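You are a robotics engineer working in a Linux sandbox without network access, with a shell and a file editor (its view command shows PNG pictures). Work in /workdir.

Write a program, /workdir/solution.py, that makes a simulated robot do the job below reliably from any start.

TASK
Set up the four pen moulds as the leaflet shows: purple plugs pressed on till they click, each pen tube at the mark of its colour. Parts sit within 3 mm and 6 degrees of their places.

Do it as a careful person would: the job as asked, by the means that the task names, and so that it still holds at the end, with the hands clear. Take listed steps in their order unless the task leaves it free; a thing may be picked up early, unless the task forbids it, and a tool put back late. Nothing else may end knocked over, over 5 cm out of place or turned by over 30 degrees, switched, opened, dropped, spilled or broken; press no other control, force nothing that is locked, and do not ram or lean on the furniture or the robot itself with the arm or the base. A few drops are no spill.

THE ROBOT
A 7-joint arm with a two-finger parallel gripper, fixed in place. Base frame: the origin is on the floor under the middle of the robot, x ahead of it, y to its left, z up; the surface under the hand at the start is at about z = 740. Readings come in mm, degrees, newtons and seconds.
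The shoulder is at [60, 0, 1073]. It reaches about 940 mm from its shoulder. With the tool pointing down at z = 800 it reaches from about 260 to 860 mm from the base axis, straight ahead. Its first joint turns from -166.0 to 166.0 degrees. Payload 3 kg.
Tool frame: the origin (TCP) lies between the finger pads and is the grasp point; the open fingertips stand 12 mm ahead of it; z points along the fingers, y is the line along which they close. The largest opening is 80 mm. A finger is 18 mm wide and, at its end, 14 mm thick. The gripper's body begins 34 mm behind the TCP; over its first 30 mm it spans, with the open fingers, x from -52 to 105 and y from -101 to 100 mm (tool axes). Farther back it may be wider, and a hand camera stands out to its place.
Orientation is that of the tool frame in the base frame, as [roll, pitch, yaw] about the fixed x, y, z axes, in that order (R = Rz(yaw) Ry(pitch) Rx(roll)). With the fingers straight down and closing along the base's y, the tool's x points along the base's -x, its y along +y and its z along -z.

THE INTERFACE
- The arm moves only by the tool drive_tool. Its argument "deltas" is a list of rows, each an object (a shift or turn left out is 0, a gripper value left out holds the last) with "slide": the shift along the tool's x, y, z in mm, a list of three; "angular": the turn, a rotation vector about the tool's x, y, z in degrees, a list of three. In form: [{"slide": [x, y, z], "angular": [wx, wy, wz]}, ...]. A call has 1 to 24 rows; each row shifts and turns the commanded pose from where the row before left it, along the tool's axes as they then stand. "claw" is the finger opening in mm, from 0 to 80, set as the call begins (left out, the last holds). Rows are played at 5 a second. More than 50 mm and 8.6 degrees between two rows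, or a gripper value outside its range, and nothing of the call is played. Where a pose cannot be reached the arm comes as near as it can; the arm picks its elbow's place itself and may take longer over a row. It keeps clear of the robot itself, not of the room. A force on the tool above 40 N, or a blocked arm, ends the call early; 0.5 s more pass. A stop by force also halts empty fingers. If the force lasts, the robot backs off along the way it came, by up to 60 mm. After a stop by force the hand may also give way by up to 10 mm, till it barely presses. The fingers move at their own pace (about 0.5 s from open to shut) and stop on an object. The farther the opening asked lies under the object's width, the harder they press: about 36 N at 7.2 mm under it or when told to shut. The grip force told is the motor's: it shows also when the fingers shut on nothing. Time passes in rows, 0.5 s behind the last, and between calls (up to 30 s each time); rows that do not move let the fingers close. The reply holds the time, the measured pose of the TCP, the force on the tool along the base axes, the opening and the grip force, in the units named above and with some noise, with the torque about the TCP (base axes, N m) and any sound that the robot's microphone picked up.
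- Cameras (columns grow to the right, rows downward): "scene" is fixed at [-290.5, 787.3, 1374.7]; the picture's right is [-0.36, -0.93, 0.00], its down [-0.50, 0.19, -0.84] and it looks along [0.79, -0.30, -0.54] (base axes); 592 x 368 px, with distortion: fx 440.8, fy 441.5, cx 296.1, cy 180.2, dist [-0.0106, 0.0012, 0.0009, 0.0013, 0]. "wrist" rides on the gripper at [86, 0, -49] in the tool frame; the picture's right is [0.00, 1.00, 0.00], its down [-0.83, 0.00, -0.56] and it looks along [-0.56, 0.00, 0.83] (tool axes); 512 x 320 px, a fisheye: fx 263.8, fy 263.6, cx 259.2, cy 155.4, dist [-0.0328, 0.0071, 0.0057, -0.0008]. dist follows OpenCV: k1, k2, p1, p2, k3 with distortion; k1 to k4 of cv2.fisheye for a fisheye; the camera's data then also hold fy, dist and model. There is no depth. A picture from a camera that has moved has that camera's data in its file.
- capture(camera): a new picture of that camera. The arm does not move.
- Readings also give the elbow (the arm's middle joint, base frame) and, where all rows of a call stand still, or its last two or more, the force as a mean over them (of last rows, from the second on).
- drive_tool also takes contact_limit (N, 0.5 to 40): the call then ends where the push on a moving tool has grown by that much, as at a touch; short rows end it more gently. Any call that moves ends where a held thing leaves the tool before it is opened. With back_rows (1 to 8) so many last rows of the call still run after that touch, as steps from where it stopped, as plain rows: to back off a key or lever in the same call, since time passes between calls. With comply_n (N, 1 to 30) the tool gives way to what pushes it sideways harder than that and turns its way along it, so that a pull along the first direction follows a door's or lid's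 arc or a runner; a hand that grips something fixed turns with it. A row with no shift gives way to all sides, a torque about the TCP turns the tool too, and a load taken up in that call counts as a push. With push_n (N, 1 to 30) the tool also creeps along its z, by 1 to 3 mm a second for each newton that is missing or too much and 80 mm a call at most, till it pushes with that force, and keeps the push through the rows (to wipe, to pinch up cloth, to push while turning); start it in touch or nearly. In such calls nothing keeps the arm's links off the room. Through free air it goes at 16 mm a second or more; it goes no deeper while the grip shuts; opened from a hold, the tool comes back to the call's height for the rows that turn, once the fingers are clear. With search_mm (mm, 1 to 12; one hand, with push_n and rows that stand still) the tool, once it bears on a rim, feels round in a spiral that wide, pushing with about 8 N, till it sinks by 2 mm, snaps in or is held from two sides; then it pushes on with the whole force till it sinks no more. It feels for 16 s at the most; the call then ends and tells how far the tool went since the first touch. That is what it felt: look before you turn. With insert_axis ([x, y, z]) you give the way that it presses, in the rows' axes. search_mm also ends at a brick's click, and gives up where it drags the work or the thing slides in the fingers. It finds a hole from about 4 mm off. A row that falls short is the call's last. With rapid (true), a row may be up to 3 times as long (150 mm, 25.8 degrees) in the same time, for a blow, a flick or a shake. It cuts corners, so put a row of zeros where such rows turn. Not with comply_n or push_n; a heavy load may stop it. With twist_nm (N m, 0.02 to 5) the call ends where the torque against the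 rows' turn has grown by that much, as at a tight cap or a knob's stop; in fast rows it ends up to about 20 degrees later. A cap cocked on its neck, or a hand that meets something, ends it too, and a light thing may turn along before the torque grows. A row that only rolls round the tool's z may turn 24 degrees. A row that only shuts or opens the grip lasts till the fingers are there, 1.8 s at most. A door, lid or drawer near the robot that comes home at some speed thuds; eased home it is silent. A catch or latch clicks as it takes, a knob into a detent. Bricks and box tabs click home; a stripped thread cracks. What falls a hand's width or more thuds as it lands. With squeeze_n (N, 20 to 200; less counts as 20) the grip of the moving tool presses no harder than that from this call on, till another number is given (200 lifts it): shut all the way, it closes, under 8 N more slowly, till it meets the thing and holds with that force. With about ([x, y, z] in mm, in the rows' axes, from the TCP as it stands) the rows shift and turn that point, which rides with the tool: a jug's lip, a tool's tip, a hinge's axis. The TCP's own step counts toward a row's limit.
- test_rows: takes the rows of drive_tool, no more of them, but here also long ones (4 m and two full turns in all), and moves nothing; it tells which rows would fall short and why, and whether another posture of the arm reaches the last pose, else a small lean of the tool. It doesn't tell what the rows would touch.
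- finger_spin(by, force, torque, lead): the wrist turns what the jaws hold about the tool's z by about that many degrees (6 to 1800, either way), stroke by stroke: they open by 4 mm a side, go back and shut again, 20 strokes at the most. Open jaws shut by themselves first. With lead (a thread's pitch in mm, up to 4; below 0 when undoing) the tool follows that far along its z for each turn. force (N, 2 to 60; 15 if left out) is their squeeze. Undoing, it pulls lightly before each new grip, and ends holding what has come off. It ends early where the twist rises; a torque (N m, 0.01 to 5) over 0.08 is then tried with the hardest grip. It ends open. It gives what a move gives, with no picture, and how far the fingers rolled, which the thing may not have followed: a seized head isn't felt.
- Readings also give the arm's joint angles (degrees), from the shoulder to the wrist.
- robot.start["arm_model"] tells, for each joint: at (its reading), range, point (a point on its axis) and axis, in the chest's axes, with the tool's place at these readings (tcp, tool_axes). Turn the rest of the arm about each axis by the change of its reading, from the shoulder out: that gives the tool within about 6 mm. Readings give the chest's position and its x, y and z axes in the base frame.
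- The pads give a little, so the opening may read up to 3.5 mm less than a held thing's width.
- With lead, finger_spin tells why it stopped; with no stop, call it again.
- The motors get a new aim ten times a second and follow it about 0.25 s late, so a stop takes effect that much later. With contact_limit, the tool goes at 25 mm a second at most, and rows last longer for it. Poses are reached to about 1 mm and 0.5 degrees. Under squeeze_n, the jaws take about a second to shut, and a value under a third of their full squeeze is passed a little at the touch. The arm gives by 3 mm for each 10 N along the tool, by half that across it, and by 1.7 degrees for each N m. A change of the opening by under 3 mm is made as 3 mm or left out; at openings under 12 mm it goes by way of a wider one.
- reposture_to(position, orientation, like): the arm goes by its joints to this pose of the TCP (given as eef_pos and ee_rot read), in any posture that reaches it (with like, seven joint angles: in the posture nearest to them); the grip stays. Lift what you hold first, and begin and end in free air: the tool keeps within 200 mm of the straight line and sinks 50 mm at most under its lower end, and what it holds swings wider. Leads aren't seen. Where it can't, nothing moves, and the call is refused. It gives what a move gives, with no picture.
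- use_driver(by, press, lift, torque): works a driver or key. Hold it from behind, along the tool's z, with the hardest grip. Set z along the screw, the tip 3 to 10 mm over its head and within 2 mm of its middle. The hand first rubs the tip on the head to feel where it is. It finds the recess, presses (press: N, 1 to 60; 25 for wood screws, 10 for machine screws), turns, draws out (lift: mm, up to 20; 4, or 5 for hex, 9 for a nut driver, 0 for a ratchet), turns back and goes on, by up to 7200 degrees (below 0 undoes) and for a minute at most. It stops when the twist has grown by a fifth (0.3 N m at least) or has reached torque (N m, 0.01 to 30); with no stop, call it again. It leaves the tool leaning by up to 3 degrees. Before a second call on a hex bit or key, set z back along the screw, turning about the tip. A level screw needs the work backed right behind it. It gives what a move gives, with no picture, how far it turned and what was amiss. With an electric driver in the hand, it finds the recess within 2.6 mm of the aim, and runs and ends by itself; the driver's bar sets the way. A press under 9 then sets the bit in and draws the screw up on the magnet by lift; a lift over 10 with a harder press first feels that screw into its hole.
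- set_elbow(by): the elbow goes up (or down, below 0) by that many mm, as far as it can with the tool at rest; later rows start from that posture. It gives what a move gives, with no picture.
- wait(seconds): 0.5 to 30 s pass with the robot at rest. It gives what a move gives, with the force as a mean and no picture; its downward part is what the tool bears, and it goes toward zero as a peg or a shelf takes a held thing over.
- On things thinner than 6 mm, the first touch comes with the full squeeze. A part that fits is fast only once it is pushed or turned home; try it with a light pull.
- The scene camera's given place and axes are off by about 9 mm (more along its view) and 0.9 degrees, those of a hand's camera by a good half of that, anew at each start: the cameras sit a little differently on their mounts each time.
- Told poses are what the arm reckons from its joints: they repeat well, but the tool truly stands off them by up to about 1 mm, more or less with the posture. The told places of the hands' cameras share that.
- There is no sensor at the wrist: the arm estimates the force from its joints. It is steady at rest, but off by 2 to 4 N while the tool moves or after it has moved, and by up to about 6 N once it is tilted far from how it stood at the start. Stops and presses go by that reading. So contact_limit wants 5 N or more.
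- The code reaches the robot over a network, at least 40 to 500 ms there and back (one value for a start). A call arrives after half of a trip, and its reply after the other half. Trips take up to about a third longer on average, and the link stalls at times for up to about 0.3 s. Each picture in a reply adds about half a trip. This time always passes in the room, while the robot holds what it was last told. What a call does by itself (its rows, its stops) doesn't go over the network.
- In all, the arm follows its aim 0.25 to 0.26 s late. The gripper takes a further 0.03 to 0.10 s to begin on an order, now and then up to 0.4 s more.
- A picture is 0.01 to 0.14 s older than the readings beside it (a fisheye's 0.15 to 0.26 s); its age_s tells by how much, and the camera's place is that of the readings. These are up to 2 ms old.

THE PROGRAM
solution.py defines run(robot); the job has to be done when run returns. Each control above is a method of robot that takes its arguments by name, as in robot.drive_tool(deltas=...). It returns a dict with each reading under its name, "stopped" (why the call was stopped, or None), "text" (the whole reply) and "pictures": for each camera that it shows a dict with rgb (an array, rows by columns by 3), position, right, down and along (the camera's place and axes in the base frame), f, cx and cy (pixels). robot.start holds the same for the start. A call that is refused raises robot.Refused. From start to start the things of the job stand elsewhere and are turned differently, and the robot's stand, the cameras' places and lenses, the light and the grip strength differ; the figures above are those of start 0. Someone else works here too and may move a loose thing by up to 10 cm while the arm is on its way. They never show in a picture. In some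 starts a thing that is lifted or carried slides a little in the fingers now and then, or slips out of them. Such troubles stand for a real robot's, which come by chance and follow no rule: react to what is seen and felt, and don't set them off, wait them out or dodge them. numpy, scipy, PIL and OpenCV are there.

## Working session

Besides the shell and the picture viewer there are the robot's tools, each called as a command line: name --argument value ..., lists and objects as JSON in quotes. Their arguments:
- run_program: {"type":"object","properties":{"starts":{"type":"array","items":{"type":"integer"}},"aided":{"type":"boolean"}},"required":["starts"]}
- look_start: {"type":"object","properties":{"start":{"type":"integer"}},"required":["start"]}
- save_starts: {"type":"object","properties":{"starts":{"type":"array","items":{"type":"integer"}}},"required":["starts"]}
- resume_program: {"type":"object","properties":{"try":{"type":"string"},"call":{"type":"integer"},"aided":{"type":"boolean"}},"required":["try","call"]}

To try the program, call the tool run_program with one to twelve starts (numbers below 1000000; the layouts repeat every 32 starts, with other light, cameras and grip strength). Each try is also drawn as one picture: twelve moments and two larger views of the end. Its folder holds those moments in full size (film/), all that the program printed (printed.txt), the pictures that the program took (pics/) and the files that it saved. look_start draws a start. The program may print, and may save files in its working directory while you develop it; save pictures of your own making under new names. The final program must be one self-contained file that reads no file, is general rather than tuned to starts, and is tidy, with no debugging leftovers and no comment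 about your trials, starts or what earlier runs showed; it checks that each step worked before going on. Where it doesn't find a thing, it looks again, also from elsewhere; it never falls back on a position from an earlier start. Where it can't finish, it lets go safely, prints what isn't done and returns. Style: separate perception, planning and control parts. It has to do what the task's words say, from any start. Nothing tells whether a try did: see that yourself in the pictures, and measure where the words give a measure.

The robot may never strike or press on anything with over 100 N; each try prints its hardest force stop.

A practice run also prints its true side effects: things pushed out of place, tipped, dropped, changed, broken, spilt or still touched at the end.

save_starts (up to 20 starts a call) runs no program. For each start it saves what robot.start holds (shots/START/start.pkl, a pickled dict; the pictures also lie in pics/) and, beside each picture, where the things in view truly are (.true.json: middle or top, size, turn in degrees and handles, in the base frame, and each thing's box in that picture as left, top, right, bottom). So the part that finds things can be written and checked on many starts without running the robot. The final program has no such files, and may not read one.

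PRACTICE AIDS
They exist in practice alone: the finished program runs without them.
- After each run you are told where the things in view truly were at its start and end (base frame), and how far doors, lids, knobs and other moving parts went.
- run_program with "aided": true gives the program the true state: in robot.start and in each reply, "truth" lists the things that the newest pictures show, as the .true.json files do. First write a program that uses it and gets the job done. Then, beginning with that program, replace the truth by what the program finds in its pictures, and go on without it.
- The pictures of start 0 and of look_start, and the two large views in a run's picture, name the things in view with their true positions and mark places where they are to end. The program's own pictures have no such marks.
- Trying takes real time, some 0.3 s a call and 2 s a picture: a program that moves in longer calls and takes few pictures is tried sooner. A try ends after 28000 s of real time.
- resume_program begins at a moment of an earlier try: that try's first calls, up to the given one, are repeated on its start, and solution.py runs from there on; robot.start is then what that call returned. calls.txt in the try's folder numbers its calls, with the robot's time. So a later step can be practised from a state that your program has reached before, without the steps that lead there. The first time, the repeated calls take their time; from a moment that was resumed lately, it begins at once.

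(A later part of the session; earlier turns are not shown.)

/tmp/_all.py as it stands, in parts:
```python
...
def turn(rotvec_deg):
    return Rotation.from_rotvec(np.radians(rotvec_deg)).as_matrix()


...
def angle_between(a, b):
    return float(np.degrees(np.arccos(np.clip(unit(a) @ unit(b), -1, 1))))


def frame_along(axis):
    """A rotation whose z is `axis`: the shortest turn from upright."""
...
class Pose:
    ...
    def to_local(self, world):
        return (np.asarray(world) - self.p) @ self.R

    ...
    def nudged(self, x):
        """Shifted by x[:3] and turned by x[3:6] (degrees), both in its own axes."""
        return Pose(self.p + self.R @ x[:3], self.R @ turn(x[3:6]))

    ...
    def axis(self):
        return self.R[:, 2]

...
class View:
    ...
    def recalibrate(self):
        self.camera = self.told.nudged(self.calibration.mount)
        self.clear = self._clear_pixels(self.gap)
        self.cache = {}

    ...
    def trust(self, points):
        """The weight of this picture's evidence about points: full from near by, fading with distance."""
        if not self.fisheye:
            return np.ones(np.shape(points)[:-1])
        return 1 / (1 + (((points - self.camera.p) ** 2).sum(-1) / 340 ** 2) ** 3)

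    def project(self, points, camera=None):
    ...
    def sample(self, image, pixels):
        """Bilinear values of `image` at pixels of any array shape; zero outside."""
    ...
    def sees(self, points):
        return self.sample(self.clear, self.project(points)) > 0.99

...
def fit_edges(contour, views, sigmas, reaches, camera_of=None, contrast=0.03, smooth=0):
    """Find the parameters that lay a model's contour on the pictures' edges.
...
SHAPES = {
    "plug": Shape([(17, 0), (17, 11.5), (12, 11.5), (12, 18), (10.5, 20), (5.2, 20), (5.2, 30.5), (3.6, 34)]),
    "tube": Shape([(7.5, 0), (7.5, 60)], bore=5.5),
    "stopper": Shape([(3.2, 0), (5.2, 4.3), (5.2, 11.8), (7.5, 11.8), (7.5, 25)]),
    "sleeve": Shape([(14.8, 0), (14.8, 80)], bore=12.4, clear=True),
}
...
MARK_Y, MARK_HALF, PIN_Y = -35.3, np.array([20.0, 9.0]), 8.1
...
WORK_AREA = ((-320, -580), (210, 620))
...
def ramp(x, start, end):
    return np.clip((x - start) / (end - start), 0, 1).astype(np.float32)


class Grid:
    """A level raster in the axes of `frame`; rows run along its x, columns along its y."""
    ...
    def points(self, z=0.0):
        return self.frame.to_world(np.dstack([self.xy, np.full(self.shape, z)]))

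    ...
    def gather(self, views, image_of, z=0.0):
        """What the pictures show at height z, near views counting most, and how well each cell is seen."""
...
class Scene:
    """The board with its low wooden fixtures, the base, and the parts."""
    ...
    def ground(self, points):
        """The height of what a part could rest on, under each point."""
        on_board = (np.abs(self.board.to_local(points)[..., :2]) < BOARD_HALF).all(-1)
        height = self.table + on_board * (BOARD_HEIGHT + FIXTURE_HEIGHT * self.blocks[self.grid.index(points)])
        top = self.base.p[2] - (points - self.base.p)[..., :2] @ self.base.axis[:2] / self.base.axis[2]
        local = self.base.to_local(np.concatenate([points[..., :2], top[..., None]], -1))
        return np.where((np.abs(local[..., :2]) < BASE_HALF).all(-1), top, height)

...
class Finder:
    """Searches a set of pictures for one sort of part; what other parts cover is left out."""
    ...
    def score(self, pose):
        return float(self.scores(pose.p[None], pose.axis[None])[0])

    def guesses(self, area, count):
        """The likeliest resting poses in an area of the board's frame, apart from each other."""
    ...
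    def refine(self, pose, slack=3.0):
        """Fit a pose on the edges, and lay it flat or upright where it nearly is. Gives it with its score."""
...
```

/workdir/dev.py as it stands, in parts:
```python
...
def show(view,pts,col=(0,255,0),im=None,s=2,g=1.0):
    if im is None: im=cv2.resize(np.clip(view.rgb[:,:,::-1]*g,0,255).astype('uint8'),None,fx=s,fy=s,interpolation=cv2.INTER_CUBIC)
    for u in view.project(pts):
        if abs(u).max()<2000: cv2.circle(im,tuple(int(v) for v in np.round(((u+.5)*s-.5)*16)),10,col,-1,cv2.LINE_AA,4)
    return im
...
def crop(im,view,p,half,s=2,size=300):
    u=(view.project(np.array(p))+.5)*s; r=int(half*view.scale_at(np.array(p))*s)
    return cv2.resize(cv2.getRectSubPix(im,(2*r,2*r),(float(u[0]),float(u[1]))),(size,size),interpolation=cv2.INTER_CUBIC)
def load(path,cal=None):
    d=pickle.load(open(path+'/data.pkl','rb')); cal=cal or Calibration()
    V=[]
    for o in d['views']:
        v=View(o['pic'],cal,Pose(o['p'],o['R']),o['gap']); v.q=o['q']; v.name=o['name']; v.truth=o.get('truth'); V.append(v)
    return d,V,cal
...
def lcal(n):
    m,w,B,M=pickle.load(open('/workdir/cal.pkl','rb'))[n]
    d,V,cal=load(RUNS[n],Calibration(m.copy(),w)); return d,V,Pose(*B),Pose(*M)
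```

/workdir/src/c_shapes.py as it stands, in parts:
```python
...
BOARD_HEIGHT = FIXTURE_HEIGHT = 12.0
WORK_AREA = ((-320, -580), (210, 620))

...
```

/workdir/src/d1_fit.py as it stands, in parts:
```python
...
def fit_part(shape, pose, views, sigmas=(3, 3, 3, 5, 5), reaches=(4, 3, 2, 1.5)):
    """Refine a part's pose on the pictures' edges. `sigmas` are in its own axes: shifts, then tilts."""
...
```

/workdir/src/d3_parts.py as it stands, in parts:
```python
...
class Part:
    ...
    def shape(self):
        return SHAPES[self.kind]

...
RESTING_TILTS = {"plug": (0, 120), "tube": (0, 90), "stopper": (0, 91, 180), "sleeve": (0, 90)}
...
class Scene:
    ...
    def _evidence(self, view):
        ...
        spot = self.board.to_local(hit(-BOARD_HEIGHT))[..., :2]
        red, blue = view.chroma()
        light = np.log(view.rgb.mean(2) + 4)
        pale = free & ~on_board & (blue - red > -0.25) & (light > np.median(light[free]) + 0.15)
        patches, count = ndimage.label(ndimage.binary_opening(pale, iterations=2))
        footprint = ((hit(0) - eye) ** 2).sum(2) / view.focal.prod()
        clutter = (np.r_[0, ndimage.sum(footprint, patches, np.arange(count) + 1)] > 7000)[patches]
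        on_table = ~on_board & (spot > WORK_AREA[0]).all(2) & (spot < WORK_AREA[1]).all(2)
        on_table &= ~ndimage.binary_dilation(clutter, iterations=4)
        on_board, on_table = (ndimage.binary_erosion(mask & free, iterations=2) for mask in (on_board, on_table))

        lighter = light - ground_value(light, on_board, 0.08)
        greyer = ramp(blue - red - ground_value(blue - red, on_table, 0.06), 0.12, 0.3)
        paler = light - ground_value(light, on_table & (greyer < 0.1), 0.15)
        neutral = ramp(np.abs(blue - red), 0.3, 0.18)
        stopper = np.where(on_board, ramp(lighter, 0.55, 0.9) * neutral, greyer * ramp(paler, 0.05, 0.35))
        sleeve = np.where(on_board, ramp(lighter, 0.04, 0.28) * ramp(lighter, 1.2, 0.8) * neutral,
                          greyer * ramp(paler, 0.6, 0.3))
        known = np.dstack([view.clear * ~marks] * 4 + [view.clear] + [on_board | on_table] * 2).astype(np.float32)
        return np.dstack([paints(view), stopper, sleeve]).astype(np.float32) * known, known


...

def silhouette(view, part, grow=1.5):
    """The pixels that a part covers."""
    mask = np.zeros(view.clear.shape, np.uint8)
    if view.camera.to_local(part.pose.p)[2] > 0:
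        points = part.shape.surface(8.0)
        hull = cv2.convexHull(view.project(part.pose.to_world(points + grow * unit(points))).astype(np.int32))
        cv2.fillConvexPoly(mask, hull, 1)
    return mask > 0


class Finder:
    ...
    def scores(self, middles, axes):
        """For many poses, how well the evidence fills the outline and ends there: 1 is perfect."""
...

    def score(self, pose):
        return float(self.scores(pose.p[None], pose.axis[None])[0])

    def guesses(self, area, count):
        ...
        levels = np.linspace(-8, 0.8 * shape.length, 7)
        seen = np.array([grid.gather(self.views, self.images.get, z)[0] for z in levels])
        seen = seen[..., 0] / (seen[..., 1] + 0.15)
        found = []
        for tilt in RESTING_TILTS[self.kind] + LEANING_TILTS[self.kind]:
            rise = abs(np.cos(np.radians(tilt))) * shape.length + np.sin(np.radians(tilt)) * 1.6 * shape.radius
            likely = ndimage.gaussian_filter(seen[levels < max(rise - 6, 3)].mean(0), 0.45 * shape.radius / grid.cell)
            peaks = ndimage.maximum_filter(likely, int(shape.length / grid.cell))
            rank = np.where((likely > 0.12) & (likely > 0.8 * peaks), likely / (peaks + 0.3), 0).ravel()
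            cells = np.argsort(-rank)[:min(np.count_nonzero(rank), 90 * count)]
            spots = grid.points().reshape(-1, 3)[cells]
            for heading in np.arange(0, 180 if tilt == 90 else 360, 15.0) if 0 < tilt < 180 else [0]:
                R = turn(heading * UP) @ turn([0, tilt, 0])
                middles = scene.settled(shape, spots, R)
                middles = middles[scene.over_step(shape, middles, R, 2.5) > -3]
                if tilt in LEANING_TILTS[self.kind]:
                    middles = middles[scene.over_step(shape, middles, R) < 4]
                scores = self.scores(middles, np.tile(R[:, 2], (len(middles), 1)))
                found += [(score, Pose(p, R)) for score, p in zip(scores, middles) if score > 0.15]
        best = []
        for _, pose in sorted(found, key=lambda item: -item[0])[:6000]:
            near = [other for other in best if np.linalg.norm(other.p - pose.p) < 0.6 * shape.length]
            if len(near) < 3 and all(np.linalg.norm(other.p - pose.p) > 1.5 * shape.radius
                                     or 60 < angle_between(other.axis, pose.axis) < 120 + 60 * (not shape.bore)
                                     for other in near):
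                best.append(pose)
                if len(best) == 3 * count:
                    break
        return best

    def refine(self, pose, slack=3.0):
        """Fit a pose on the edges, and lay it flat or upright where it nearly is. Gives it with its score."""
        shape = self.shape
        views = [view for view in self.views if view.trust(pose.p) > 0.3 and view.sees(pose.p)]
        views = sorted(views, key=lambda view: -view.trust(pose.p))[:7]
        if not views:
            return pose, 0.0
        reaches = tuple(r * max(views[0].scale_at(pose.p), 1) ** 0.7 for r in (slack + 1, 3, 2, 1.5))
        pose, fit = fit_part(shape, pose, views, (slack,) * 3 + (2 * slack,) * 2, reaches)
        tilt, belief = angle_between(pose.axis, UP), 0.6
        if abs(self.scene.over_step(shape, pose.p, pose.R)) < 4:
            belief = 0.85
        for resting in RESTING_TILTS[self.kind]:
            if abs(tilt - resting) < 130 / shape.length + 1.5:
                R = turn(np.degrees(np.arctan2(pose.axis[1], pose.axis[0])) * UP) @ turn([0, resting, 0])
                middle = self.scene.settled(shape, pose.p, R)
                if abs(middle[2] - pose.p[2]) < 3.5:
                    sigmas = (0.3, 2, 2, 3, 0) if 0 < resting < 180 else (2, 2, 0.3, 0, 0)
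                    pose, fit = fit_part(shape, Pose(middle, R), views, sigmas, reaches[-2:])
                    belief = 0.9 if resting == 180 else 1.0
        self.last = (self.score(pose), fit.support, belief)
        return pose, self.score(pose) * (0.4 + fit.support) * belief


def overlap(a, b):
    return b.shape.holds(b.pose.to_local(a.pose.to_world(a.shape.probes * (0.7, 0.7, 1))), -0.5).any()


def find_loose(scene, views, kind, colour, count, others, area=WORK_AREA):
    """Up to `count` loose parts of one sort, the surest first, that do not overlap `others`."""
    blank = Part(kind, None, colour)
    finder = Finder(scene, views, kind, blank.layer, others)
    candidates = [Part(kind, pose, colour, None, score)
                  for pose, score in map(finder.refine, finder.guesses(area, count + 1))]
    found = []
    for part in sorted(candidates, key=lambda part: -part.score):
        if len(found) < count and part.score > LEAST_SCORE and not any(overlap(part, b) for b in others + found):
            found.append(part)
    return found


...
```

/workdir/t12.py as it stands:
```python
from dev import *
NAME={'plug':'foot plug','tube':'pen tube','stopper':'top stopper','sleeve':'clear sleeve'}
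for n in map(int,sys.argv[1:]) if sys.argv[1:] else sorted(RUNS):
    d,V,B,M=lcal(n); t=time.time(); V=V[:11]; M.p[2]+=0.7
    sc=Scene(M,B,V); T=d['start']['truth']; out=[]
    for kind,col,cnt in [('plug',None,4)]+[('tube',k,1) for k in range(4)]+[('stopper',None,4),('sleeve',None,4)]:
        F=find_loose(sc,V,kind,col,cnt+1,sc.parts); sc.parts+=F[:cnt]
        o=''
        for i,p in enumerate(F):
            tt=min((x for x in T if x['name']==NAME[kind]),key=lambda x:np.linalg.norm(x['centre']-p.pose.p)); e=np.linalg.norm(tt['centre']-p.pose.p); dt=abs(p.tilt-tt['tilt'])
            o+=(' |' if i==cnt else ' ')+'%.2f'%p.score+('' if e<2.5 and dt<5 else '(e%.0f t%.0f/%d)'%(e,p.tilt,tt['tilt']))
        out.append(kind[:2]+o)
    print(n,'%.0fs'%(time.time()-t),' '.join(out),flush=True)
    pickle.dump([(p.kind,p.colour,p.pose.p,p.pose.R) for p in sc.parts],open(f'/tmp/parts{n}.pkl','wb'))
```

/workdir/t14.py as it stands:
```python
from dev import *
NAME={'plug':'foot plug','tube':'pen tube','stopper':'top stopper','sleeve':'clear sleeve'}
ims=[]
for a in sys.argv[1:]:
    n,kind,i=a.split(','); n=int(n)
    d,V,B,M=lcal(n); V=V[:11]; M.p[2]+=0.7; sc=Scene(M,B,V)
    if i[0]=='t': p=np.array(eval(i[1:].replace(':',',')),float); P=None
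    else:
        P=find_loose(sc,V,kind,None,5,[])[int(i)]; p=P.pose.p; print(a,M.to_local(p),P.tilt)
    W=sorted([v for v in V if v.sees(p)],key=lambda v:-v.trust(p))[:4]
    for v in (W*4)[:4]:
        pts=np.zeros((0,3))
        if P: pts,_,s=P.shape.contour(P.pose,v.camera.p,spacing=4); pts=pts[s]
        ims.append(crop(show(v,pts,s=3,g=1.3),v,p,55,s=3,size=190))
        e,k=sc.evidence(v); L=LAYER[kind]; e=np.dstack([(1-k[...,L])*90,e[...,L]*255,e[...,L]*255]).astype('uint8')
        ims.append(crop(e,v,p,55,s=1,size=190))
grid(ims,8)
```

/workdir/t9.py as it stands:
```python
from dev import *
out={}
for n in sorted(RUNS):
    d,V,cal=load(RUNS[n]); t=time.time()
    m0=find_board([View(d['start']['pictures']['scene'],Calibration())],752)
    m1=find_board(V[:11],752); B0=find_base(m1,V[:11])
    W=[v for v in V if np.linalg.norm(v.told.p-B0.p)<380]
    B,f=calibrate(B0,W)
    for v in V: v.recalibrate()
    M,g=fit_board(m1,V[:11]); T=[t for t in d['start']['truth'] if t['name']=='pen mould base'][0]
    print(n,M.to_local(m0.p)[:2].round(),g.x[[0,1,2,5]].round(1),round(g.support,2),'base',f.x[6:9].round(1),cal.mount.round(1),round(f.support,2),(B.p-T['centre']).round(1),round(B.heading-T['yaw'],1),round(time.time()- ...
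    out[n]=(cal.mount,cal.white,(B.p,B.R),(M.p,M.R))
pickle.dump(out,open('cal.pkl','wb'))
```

View /workdir/v/a.png

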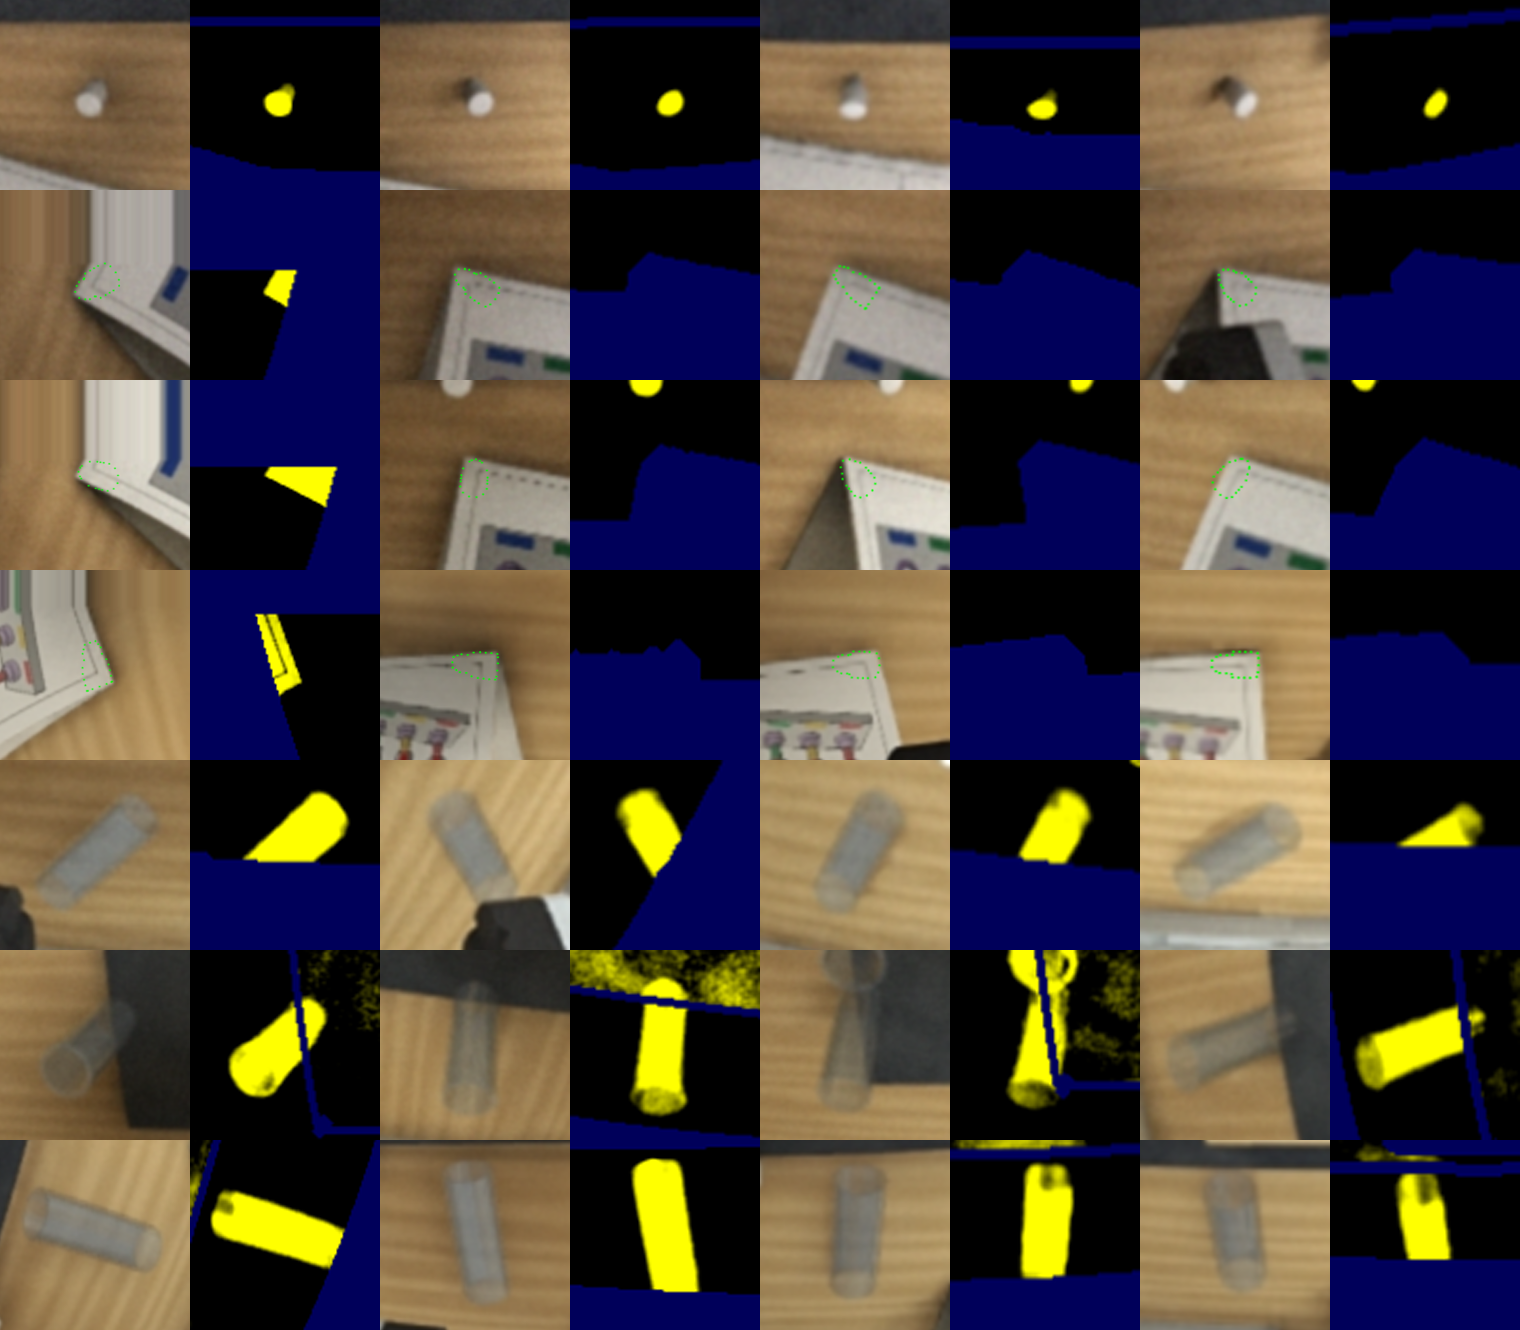

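```bash
cd /workdir && python3 - <<'EOF'
s=open('src/d3_parts.py').read()
s=s.replace('''        on_table &= ~ndimage.binary_dilation(clutter, iterations=4)
''','''        clutter = ndimage.binary_dilation(clutter, iterations=4)
        on_table &= ~clutter
''')
s=s.replace('''        stopper = np.where(on_board, ramp(lighter, 0.55, 0.9) * neutral, greyer * ramp(paler, 0.05, 0.35))
''','''        white = np.where(on_board, ramp(lighter, 0.55, 0.9) * neutral, on_table * greyer * ramp(paler, 0.15, 0.4))
        near = int(16 * view.focal[0] / (eye[2] - self.table + 60)) | 1
        by_white = cv2.dilate(cv2.blur(white, (3, 3)), cv2.getStructuringElement(cv2.MORPH_ELLIPSE, (near, near)))
        stopper = np.maximum(white, 0.8 * by_white * np.where(on_board, ramp(lighter, 0.25, 0.6), on_table * greyer))
''')
s=s.replace('''                          greyer * ramp(paler, 0.6, 0.3))
''','''                          on_table * greyer * ramp(paler, 0.6, 0.3))
''')
s=s.replace("[view.clear] + [on_board | on_table] * 2).astype(np.float32)","[view.clear] + [on_board | on_table | clutter] * 2)\n        known = known.astype(np.float32)")
s=s.replace('''            rank = np.where((likely > 0.12) & (likely > 0.8 * peaks), likely / (peaks + 0.3), 0).ravel()
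            cells = np.argsort(-rank)[:min(np.count_nonzero(rank), 90 * count)]
''','''            rank = np.where((likely > 0.1) & (likely > 0.6 * peaks), likely / (peaks + 0.3), 0).ravel()
            headings = np.arange(0, 180 if tilt == 90 else 360, 15.0) if 0 < tilt < 180 else [0]
            cells = np.argsort(-rank)[:min(np.count_nonzero(rank), 2400 * count // len(headings))]
''').replace("for heading in np.arange(0, 180 if tilt == 90 else 360, 15.0) if 0 < tilt < 180 else [0]:","for heading in headings:")
s=s.replace("sorted(found, key=lambda item: -item[0])[:6000]","sorted(found, key=lambda item: -item[0])")
s=s.replace('''        best = []
        for _, pose in sorted(found, key=lambda item: -item[0]):
            near = [other for other in best if np.linalg.norm(other.p - pose.p) < 0.6 * shape.length]
            if len(near) < 3 and all(np.linalg.norm(other.p - pose.p) > 1.5 * shape.radius
                                     or 60 < angle_between(other.axis, pose.axis) < 120 + 60 * (not shape.bore)
                                     for other in near):
                best.append(pose)
                if len(best) == 3 * count:
                    break
        return best
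''','''        scores, middles, axes = (np.concatenate(column) for column in zip(*found))
        best, crowd = [], np.zeros(len(scores))
        while len(best) < 3 * count and len(scores) and scores.max() > 0.12:
            top = scores.argmax()
            best.append(Pose(middles[top], frame_along(axes[top])))
            apart, alike = np.linalg.norm(middles - middles[top], axis=1), axes @ axes[top]
            crowd += apart < 0.6 * shape.length
            same = (apart < 1.2 * shape.radius) & ((np.abs(alike) if shape.bore else alike) > 0.9)
            scores[same | (crowd >= 3)] = 0
        return best
''')
s=s.replace('''                scores = self.scores(middles, np.tile(R[:, 2], (len(middles), 1)))
                found += [(score, Pose(p, R)) for score, p in zip(scores, middles) if score > 0.15]
''','''                axes = np.tile(R[:, 2], (len(middles), 1))
                found.append((self.scores(middles, axes) * (1 if tilt in RESTING_TILTS[self.kind] else 0.9), middles, axes))
''')
open('src/d3_parts.py','w').write(s)
s=open('src/c_shapes.py').read()
s=s.replace("(210, 620)","(260, 620)")
open('src/c_shapes.py','w').write(s)
EOF
python3 t12.py 1 2 7 8 10 13 > /tmp/a.txt & python3 t12.py 16 19 20 25 27 30 31; wait; cat /tmp/a.txt
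```

```text
16 9s pl 1.04 0.92 0.89(e113 t0/0) 0.88 tu 0.70 |0.31(e12 t0/0) tu 0.88 |0.30(e20 t0/0) tu 0.76 tu 0.79 st 1.13 1.02 0.89 0.83 |0.27(e21 t91/0) sl 0.88 0.76 0.59 0.54 |0.20(e165 t90/90)
19 9s pl 0.99 0.96 0.93 0.93(e120 t0/0) tu 0.67 tu 0.86 |0.19 tu 0.69 tu 0.65 st 1.03 0.90 0.77 0.62 |0.26(e16 t0/91) sl 0.81 0.68 0.58 0.57
20 9s pl 0.93 0.92 0.91(e92 t0/0) 0.84 tu 0.74 tu 0.61(e3 t90/90) tu 0.76 tu 0.68 |0.19(e23 t90/0) st 1.10 1.07 1.02 0.80 sl 0.60 0.55 0.44 0.27
25 10s pl 0.98(e57 t0/0) 0.95 0.92 0.89 tu 0.73 tu 1.06 tu 0.74 tu 0.76 st 0.99 0.94 0.86 0.86 |0.21(e282 t91/0) sl 0.34(e3 t0/0) 0.34 0.31 0.28
27 9s pl 0.99 0.97 0.97(e74 t0/0) 0.94 tu 0.75 tu 0.53 tu 0.75 tu 0.61 st 1.02 0.81 0.77 0.72 |0.37(e21 t59/0) sl 0.93 0.69 0.42(e5 t89/90) 0.39 |0.20(e128 t90/90)
30 9s pl 0.89 0.87 0.85(e61 t0/0) 0.81 tu 0.56 tu 0.73 tu 0.64 tu 0.66(e3 t90/90) st 1.01 0.91 0.81 0.79 |0.26(e160 t91/0) sl 0.53 0.45 0.43 0.24(e27 t0/0) |0.20(e285 t90/0)
31 9s pl 0.95(e105 t0/0) 0.93 0.89 0.89 |0.18(e343 t0/0) tu 0.68 |0.18(e47 t0/90) tu 0.80 tu 0.78 tu 0.75 st 1.07 0.93 0.84 0.73 |0.21(e278 t0/0) sl 0.81 0.74 0.61 0.59
1 9s pl 0.96 0.94(e66 t0/0) 0.91 0.91 tu 0.55 |0.24(e13 t0/0) tu 0.64 |0.26(e19 t0/0) tu 0.67 tu 0.54 st 1.05 1.04 0.94 0.58 |0.30(e9 t91/0) sl 0.87 0.73 0.71 0.60 |0.22(e632 t90/90)
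2 8s pl 0.93(e123 t0/0) 0.91 0.86 0.85 tu 0.60 tu 0.67 tu 0.72 |0.22(e11 t0/0) tu 0.61 st 1.10 0.85 0.67 0.46(e5 t171/0) |0.26(e428 t91/0) sl 0.53 0.45 0.41
7 9s pl 0.88(e57 t0/0) 0.83 0.82 0.81 tu 0.72 tu 0.49(e3 t90/90) tu 0.63 tu 0.57 st 1.17 0.98 0.86 0.61 sl 0.75 0.64 0.55 0.52 |0.22(e52 t0/90)
8 9s pl 0.91 0.91 0.89 0.86(e143 t0/0) tu 0.75 |0.22(e14 t0/0) tu 0.82 tu 0.67 tu 0.65(e3 t90/90) st 0.96 0.74 0.72 0.66 |0.28(e217 t91/0) sl 0.85 0.82 0.72 0.43 |0.24(e644 t90/90)
10 9s pl 0.95 0.88 0.87(e105 t0/0) 0.84 tu 0.59 |0.25(e10 t0/0) tu 0.54(e4 t90/90) |0.23 tu 0.58 tu 0.48 st 1.17 1.05 0.78 0.69 |0.17(e17 t91/0) sl 0.80 0.58 0.44(e6 t89/90) 0.42
13 9s pl 0.94(e65 t0/0) 0.94 0.85 0.79 tu 0.66 tu 0.67 tu 0.74 tu 0.50 st 1.07 0.73 0.69 0.66 |0.15(e212 t91/0) sl 0.51 0.45 0.39(e1 t83/90) 0.36
```

```bash
cd /workdir && python3 t14.py 2,sleeve,t746:-455:755 30,sleeve,t873:83:792 30,sleeve,3 25,sleeve,0 20,sleeve,3
```

```text
30,sleeve,3 [  35.54 -435.28   27.95] 0.00011459347208369784
25,sleeve,0 [ -22.9  -328.61   39.9 ] 0.00011459665254114654
20,sleeve,3 [ -55.9  -211.97   39.7 ] 0.00011459347208369784
```

View /workdir/v/a.png

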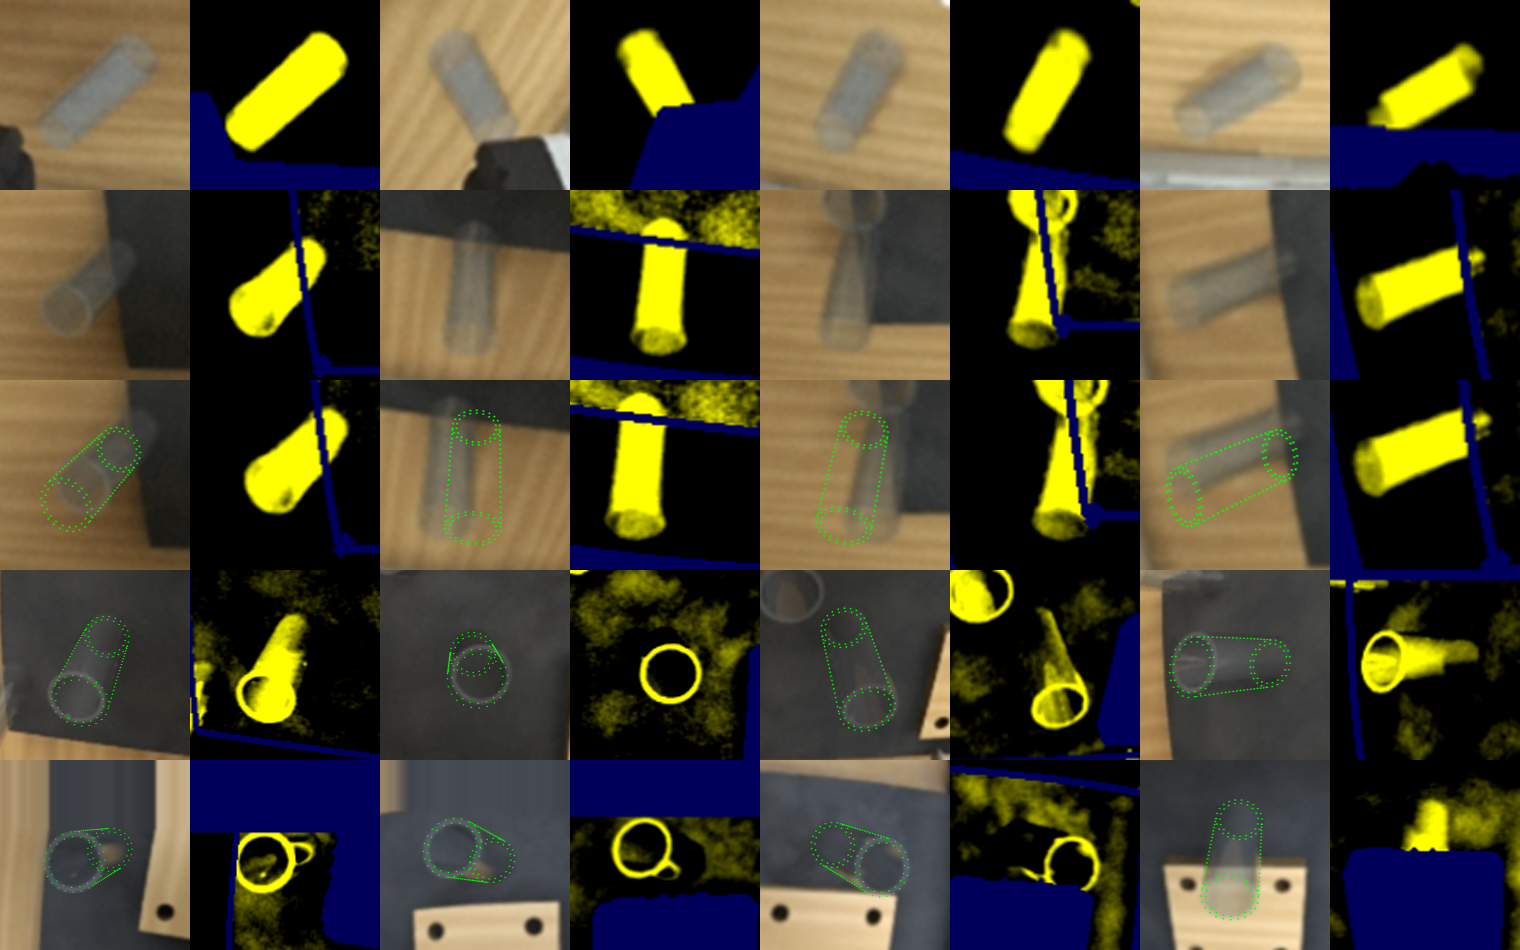

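```bash
cd /workdir && cat > t15.py <<'EOF'
from dev import *
for n,p in ((2,[746,-455,755.]),(30,[873,83,792.])):
    d,V,B,M=lcal(n); V=V[:11]; M.p[2]+=0.7; sc=Scene(M,B,V); F=Finder(sc,V,'sleeve',6,[]); p=np.array(p)
    print(M.to_local(p), sc.ground(p))
    for g in F.guesses(WORK_AREA,6):
        r,s=F.refine(g); print(M.to_local(g.p).round(),g.axis,round(F.score(g),2),'->',M.to_local(r.p).round(),np.round(F.last,2))
    print(max((F.score(Pose(p,turn([0,0,h])@turn([0,90*(n==2),0]))),h) for h in range(0,180,5)))
EOF
python3 t15.py
```

```text
[ 189.92 -413.62    2.7 ] 740.303866097512
[ 190. -412.    3.] [-0.71  0.71  0.  ] 0.56 -> [ 189. -414.    3.] [0.55 0.57 1.  ]
[ -77. -337.   40.] [0. 0. 1.] 0.5 -> [ -77. -336.   40.] [0.49 0.51 1.  ]
[ 175. -397.    3.] [-0.71  0.71  0.  ] 0.42 -> [ 176. -399.   -2.] [0.4 0.4 0.6]
[ -41. -391.   40.] [0. 0. 1.] 0.41 -> [ -42. -391.   40.] [0.42 0.57 1.  ]
[ 172. -397.   28.] [0. 0. 1.] 0.4 -> [ 173. -396.   28.] [0.4  0.35 1.  ]
[ 202. -427.    3.] [-0.71  0.71  0.  ] 0.37 -> [ 201. -426.    2.] [0.4  0.47 0.6 ]
[ 160. -382.   28.] [0. 0. 1.] 0.3 -> [ 163. -382.   28.] [0.28 0.35 1.  ]
[ 217. -439.    3.] [-0.71  0.71  0.  ] 0.28 -> [ 217. -439.    3.] [0.28 0.35 1.  ]
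[ -89. -358.   15.] [0.26 0.97 0.  ] 0.28 -> [ -90. -358.   15.] [0.26 0.33 1.  ]
[ -47. -409.   15.] [0. 1. 0.] 0.24 -> [ -48. -408.   15.] [0.24 0.32 1.  ]
[ -44. -409.   40.] [0. 0. 1.] 0.24 -> [ -44. -407.   40.] [0.19 0.34 1.  ]
[ -77. -346.   15.] [-0.26  0.97  0.  ] 0.24 -> [ -76. -344.   15.] [0.2  0.33 1.  ]
[   1. -403.   15.] [1. 0. 0.] 0.2 -> [   0. -401.   14.] [0.15 0.4  0.6 ]
[235. 200.   3.] [0.26 0.97 0.  ] 0.19 -> [237. 199.   3.] [0.15 0.3  1.  ]
[-122.  605.   28.] [0. 0. 1.] 0.19 -> [-119.  601.   28.] [0.11 0.25 1.  ]
[ -47. -433.   10.] [0.25 0.95 0.19] 0.18 -> [ -45. -436.    6.] [0.15 0.31 0.6 ]
[229. 197.   3.] [0.71 0.71 0.  ] 0.16 -> [229. 197.   3.] [0.17 0.28 1.  ]
[  19. -136.   40.] [0. 0. 1.] 0.16 -> [  20. -138.   40.] [0.15 0.28 1.  ]
(0.5767782894183564, 135)
[  20.85 -415.83   40.48] 751.5233923061705
[  22. -418.   40.] [0. 0. 1.] 0.62 -> [  20. -417.   40.] [0.63 0.45 1.  ]
[ -65. -403.   40.] [0. 0. 1.] 0.49 -> [ -64. -403.   40.] [0.49 0.47 1.  ]
[  -2. -280.   40.] [0. 0. 1.] 0.49 -> [  -5. -280.   40.] [0.49 0.53 1.  ]
[ 235. -136.    3.] [-0.71  0.71  0.  ] 0.36 -> [ 237. -133.    3.] [0.2  0.48 1.  ]
[  13. -400.   40.] [0. 0. 1.] 0.34 -> [  11. -399.   40.] [0.28 0.29 1.  ]
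[  37. -436.   28.] [0. 0. 1.] 0.34 -> [  36. -435.   28.] [0.34 0.32 1.  ]
[ 235. -136.   28.] [0. 0. 1.] 0.32 -> [ 235. -137.   28.] [0.29 0.19 1.  ]
[ 238. -136.    3.] [-0.26  0.97  0.  ] 0.3 -> [ 239. -135.    3.] [0.3  0.29 1.  ]
[  25. -445.   10.] [-0.69  0.69  0.19] 0.32 -> [  26. -447.    7.] [0.29 0.29 0.85]
[ -65. -403.   15.] [-0.87  0.5   0.  ] 0.27 -> [ -66. -402.   15.] [0.26 0.29 1.  ]
[ -77. -394.   15.] [1. 0. 0.] 0.26 -> [ -76. -393.   15.] [0.25 0.27 1.  ]
[  -2. -271.   22.] [-0.69  0.69  0.19] 0.28 -> [  -2. -272.   22.] [0.27 0.27 0.85]
[  -2. -292.   22.] [-0.69  0.69  0.19] 0.27 -> [  -1. -292.   21.] [0.24 0.3  0.85]
[  46. -439.    3.] [0.71 0.71 0.  ] 0.23 -> [  47. -434.    3.] [0.13 0.37 1.  ]
[-50. 395.  15.] [0.87 0.5  0.  ] 0.2 -> [-51. 396.  15.] [0.19 0.25 1.  ]
[-56. 389.  15.] [0.5  0.87 0.  ] 0.19 -> [-54. 389.  15.] [0.16 0.25 1.  ]
[217. 209.   3.] [-0.5   0.87  0.  ] 0.19 -> [224. 206.   3.] [0.19 0.54 1.  ]
[223. 233.   3.] [-0.71  0.71  0.  ] 0.19 -> [227. 231.   3.] [0.16 0.3  1.  ]
(0.6293142745887161, 175)
```

```bash
cd /workdir && python3 -c "
from dev import *
for n in (2,30):
    d,V,B,M=lcal(n); print([(t['centre'],M.to_local(t['centre']).round()) for t in d['start']['truth'] if t['name']=='clear sleeve'])
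"; python3 t14.py 30,sleeve,t617:235:792 2,sleeve,t575:-178:792
```

```text
[([477.0, -377.0, 792.0], array([ -79., -335.,   40.])), ([514.0, -433.0, 792.0], array([ -42., -392.,   40.])), ([548.0, -167.0, 792.0], array([  -8., -126.,   40.])), ([746.0, -455.0, 755.0], array([ 190., -414.,    3.]))]
[([759.0, 162.0, 792.0], array([  -4., -279.,   41.])), ([617.0, 235.0, 792.0], array([ -53., -127.,   41.])), ([804.0, 33.0, 792.0], array([ -63., -402.,   41.])), ([873.0, 83.0, 792.0], array([  21., -416.,   41.]))]
```

View /workdir/v/a.png

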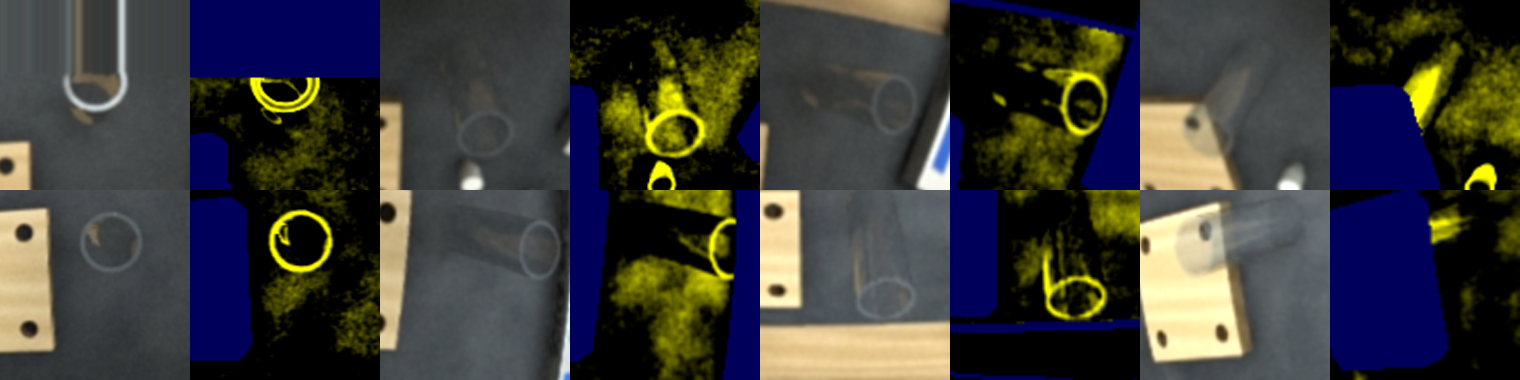

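```bash
cd /workdir && python3 - <<'EOF'
s=open('src/d3_parts.py').read()
s=s.replace('''def silhouette(view''','''def ridges(view, height):
    """How much each pixel lies on a thin bright line, such as a clear sleeve's rim at that height."""
    if "ridges" not in view.cache:
        width = int(np.clip(5.5 * view.focal[0] / max(view.camera.p[2] - height, 1) + 1, 5, 15)) | 1
        lines = cv2.morphologyEx(np.log(view.rgb[..., 2] + 4), cv2.MORPH_TOPHAT,
                                 cv2.getStructuringElement(cv2.MORPH_ELLIPSE, (width, width)))
        view.cache["ridges"] = ramp(lines, 0.03, 0.18)
    return view.cache["ridges"]


def silhouette(view''')
s=s.replace('''    def score(self, pose):
        return float(self.scores(pose.p[None], pose.axis[None])[0])
''','''    def score(self, pose):
        return float(self.scores(pose.p[None], pose.axis[None])[0])
''')
s=s.replace('''def overlap(a, b):''','''class SleeveFinder(Finder):
    """A standing clear sleeve may show nothing but its upper rim, a thin bright ring."""

    def _ridges(self, view):
        return ridges(view, self.scene.board.p[2] + self.shape.length)

    def score(self, pose):
        shape, total, weight = self.shape, 0.0, 0.3
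        if abs(pose.axis[2]) > 0.95:
            top = pose.p + np.sign(pose.axis[2]) * shape.half * pose.axis
            angles = np.linspace(0, 2 * np.pi, 32, endpoint=False)
            ring = np.outer(np.cos(angles), pose.R[:, 0]) + np.outer(np.sin(angles), pose.R[:, 1])
            rings = top + ((shape.radius + shape.bore) / 2 + np.array([0, -3.5, 3.5]))[:, None, None] * ring
            for view in self.views:
                share = view.trust(top) * view.sees(rings).all(0)
                on, within, around = view.sample(self._ridges(view), view.project(rings))
                total, weight = total + (share * (on - (within + around) / 2)).mean(), weight + share.mean()
        return super().score(pose) + total / weight

    def guesses(self, area, count):
        shape, grid = self.shape, Grid(self.scene.board, *area, 1.25)
        off = np.hypot(*np.mgrid[-16:17, -16:17]) * grid.cell - (shape.radius + shape.bore) / 2
        on, beside = np.exp(-(off / 1.2) ** 2), np.exp(-((np.abs(off) - 3.5) / 1.2) ** 2)
        lines = grid.gather(self.views, self._ridges, shape.length)[0][..., 0]
        rings = cv2.filter2D(lines, -1, (on / on.sum() - beside / beside.sum()).astype(np.float32))
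        peaks = (rings == ndimage.maximum_filter(rings, 21)) & (rings > 0.08)
        middles = grid.points(shape.half)[peaks][np.argsort(-rings[peaks])[:count + 2]]
        return [Pose(p, np.eye(3)) for p in middles] + super().guesses(area, count)


def finder_for(scene, views, part, others):
    return (SleeveFinder if part.shape.clear else Finder)(scene, views, part.kind, part.layer, others)


def overlap(a, b):''')
s=s.replace('''    blank = Part(kind, None, colour)
    finder = Finder(scene, views, kind, blank.layer, others)
''','''    finder = finder_for(scene, views, Part(kind, None, colour), others)
''')
s=s.replace("        self.last = (self.score(pose), fit.support, belief)\n","")
open('src/d3_parts.py','w').write(s)
EOF
sed -i 's/        out.append(kind\[:2\]+o)/        if kind in ("sleeve","stopper"): out.append(kind[:2]+o)/' t12.py
python3 t12.py 1 2 7 8 10 13 > /tmp/a.txt & python3 t12.py 16 19 20 25 27 30 31; wait; cat /tmp/a.txt
```

```text
16 10s st 1.13 1.02 0.89 0.83 |0.27(e21 t91/0) sl 1.12 1.04 0.88 0.76 |0.20(e165 t90/90)
19 10s st 1.03 0.90 0.77 0.62 |0.26(e16 t0/91) sl 1.24 1.04 0.81 0.55
20 9s st 1.10 1.07 1.02 0.80 sl 1.00 0.74 0.72 0.65
25 11s st 0.99 0.94 0.86 0.86 |0.21(e282 t91/0) sl 1.32 0.97 0.89 0.88 |0.20(e25 t0/0)
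27 10s st 1.02 0.81 0.77 0.72 |0.37(e21 t59/0) sl 1.27 0.93 0.92 0.42(e5 t89/90) |0.20(e128 t90/90)
30 10s st 1.01 0.91 0.81 0.79 |0.26(e160 t91/0) sl 0.95 0.72 0.65 0.65 |0.24(e27 t0/0)
31 10s st 1.07 0.93 0.84 0.73 |0.21(e278 t0/0) sl 1.38 1.23 0.81 0.74
1 10s st 1.05 1.04 0.94 0.58 |0.30(e9 t91/0) sl 1.19 1.01 0.94 0.87 |0.22(e632 t90/90)
2 9s st 1.10 0.85 0.67 0.46(e5 t171/0) |0.26(e428 t91/0) sl 0.88 0.82 0.76 0.53
7 10s st 1.17 0.98 0.86 0.61 sl 0.89 0.85 0.75 0.64 |0.22(e52 t0/90)
8 10s st 0.96 0.74 0.72 0.66 |0.28(e217 t91/0) sl 1.10 0.85 0.82 0.72 |0.24(e644 t90/90)
10 10s st 1.17 1.05 0.78 0.69 |0.17(e17 t91/0) sl 1.06 0.80 0.67 0.44(e6 t89/90)
13 10s st 1.07 0.73 0.69 0.66 |0.15(e212 t91/0) sl 0.78 0.65 0.55 0.39(e1 t83/90)
```

```bash
cd /workdir
cat >> src/d1_fit.py <<'EOF'


def fit_held(shape, held, views, sigmas=(1.5, 0.3, 3, 0.5, 3), reaches=(8, 5, 3, 2)):
    """Refine where a part sits in the hand; `held` is its pose in the tool's frame."""
    def contour(x, view, full):
        return shape.contour(view.tool @ held.nudged(np.r_[x, 0]), view.camera.p, full, 1.0)

    fit = fit_edges(contour, views, sigmas, reaches, contrast=0.015 if shape.clear else 0.03,
                    smooth=5 if shape.clear else 0)
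    return held.nudged(np.r_[fit.x, 0]), fit
EOF
cat > t16.py <<'EOF'
from dev import *
d,V,cal=load('runs/010_start25'); cal.mount[:]=d['mount']; [v.recalibrate() for v in V]; B=Pose(*d['B']); N={v.name:v for v in V}
pin=B.nudged(np.array([-31,PIN_Y,0,0,0,0])); ims=[]
for kind,s,seat in (('plug',10.2,0),('tube',7.4,20),('stopper',1.5,68.6),('sleeve',8.5,11.3)):
    S=SHAPES[kind]; held=Pose(np.array([0,0,S.half-s]),turn([0,180,0]))
    for n in ('_h','_o'):
        v=N[kind+n]; h,f=fit_held(S,held,[v]); print(kind,n,f.x,round(f.support,2),f.spread)
        P,_,ok=S.contour(v.tool@h,v.camera.p,spacing=2.5); ims.append(crop(show(v,P[ok&v.sees(P)],s=2),v,(v.tool@h).p,55,size=380))
    for n in ('_r','_u'):
        v=N[kind+n]; p0=pin.nudged(np.array([0,0,seat+S.half,0,0,0])); p,f=fit_part(S,p0,[v],(.5,.5,2,2,2)); print(kind,n,f.x,round(f.support,2))
        P,_,ok=S.contour(p,v.camera.p,spacing=2.5); ims.append(crop(show(v,P[ok&v.sees(P)],s=2),v,p.p,55,size=380))
grid(ims,4)
EOF
python3 t16.py
```

```text
plug _h [0.34 0.22 0.15 0.22 0.62] 0.96 [0.25 0.06 0.19 0.26 0.99]
plug _o [ 0.2   0.24 -0.24  0.11  0.64] 0.98 [0.24 0.06 0.18 0.24 0.95]
plug _r [ 0.46 -0.02  0.5   0.36  1.  ] 0.94
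plug _u [0.4  0.06 0.64 0.44 0.52] 0.92
tube _h [ 0.27 -0.11  0.02 -0.17  0.42] 0.9 [0.5  0.06 0.34 0.17 0.58]
tube _o [-0.92 -0.1   0.85 -0.06 -0.66] 0.89 [0.52 0.06 0.37 0.17 0.57]
tube _r [-0.11  0.05  0.9   0.28 -0.86] 0.99
tube _u [ 0.25 -0.21  0.75  0.05 -0.5 ] 0.9
stopper _h [ 1.24  0.05  0.39  0.03 -1.18] 0.91 [0.79 0.13 0.39 0.48 2.45]
stopper _o [ 1.15  0.1   0.41  0.05 -1.32] 0.96 [0.78 0.13 0.38 0.48 2.43]
stopper _r [0.19 0.16 0.89 0.43 0.31] 0.71
stopper _u [0.18 0.12 0.98 0.02 0.37] 0.69
sleeve _h [ 0.64 -0.25 -0.44 -0.19 -0.79] 0.72 [0.23 0.06 0.19 0.13 0.17]
sleeve _o [ 0.52 -0.19 -0.96 -0.69  1.28] 0.55 [0.26 0.05 0.2  0.12 0.19]
sleeve _r [ 0.41 -0.34  0.64  0.21  0.18] 0.7
sleeve _u [ 0.17 -0.53  0.67  0.1   0.26] 0.71
```

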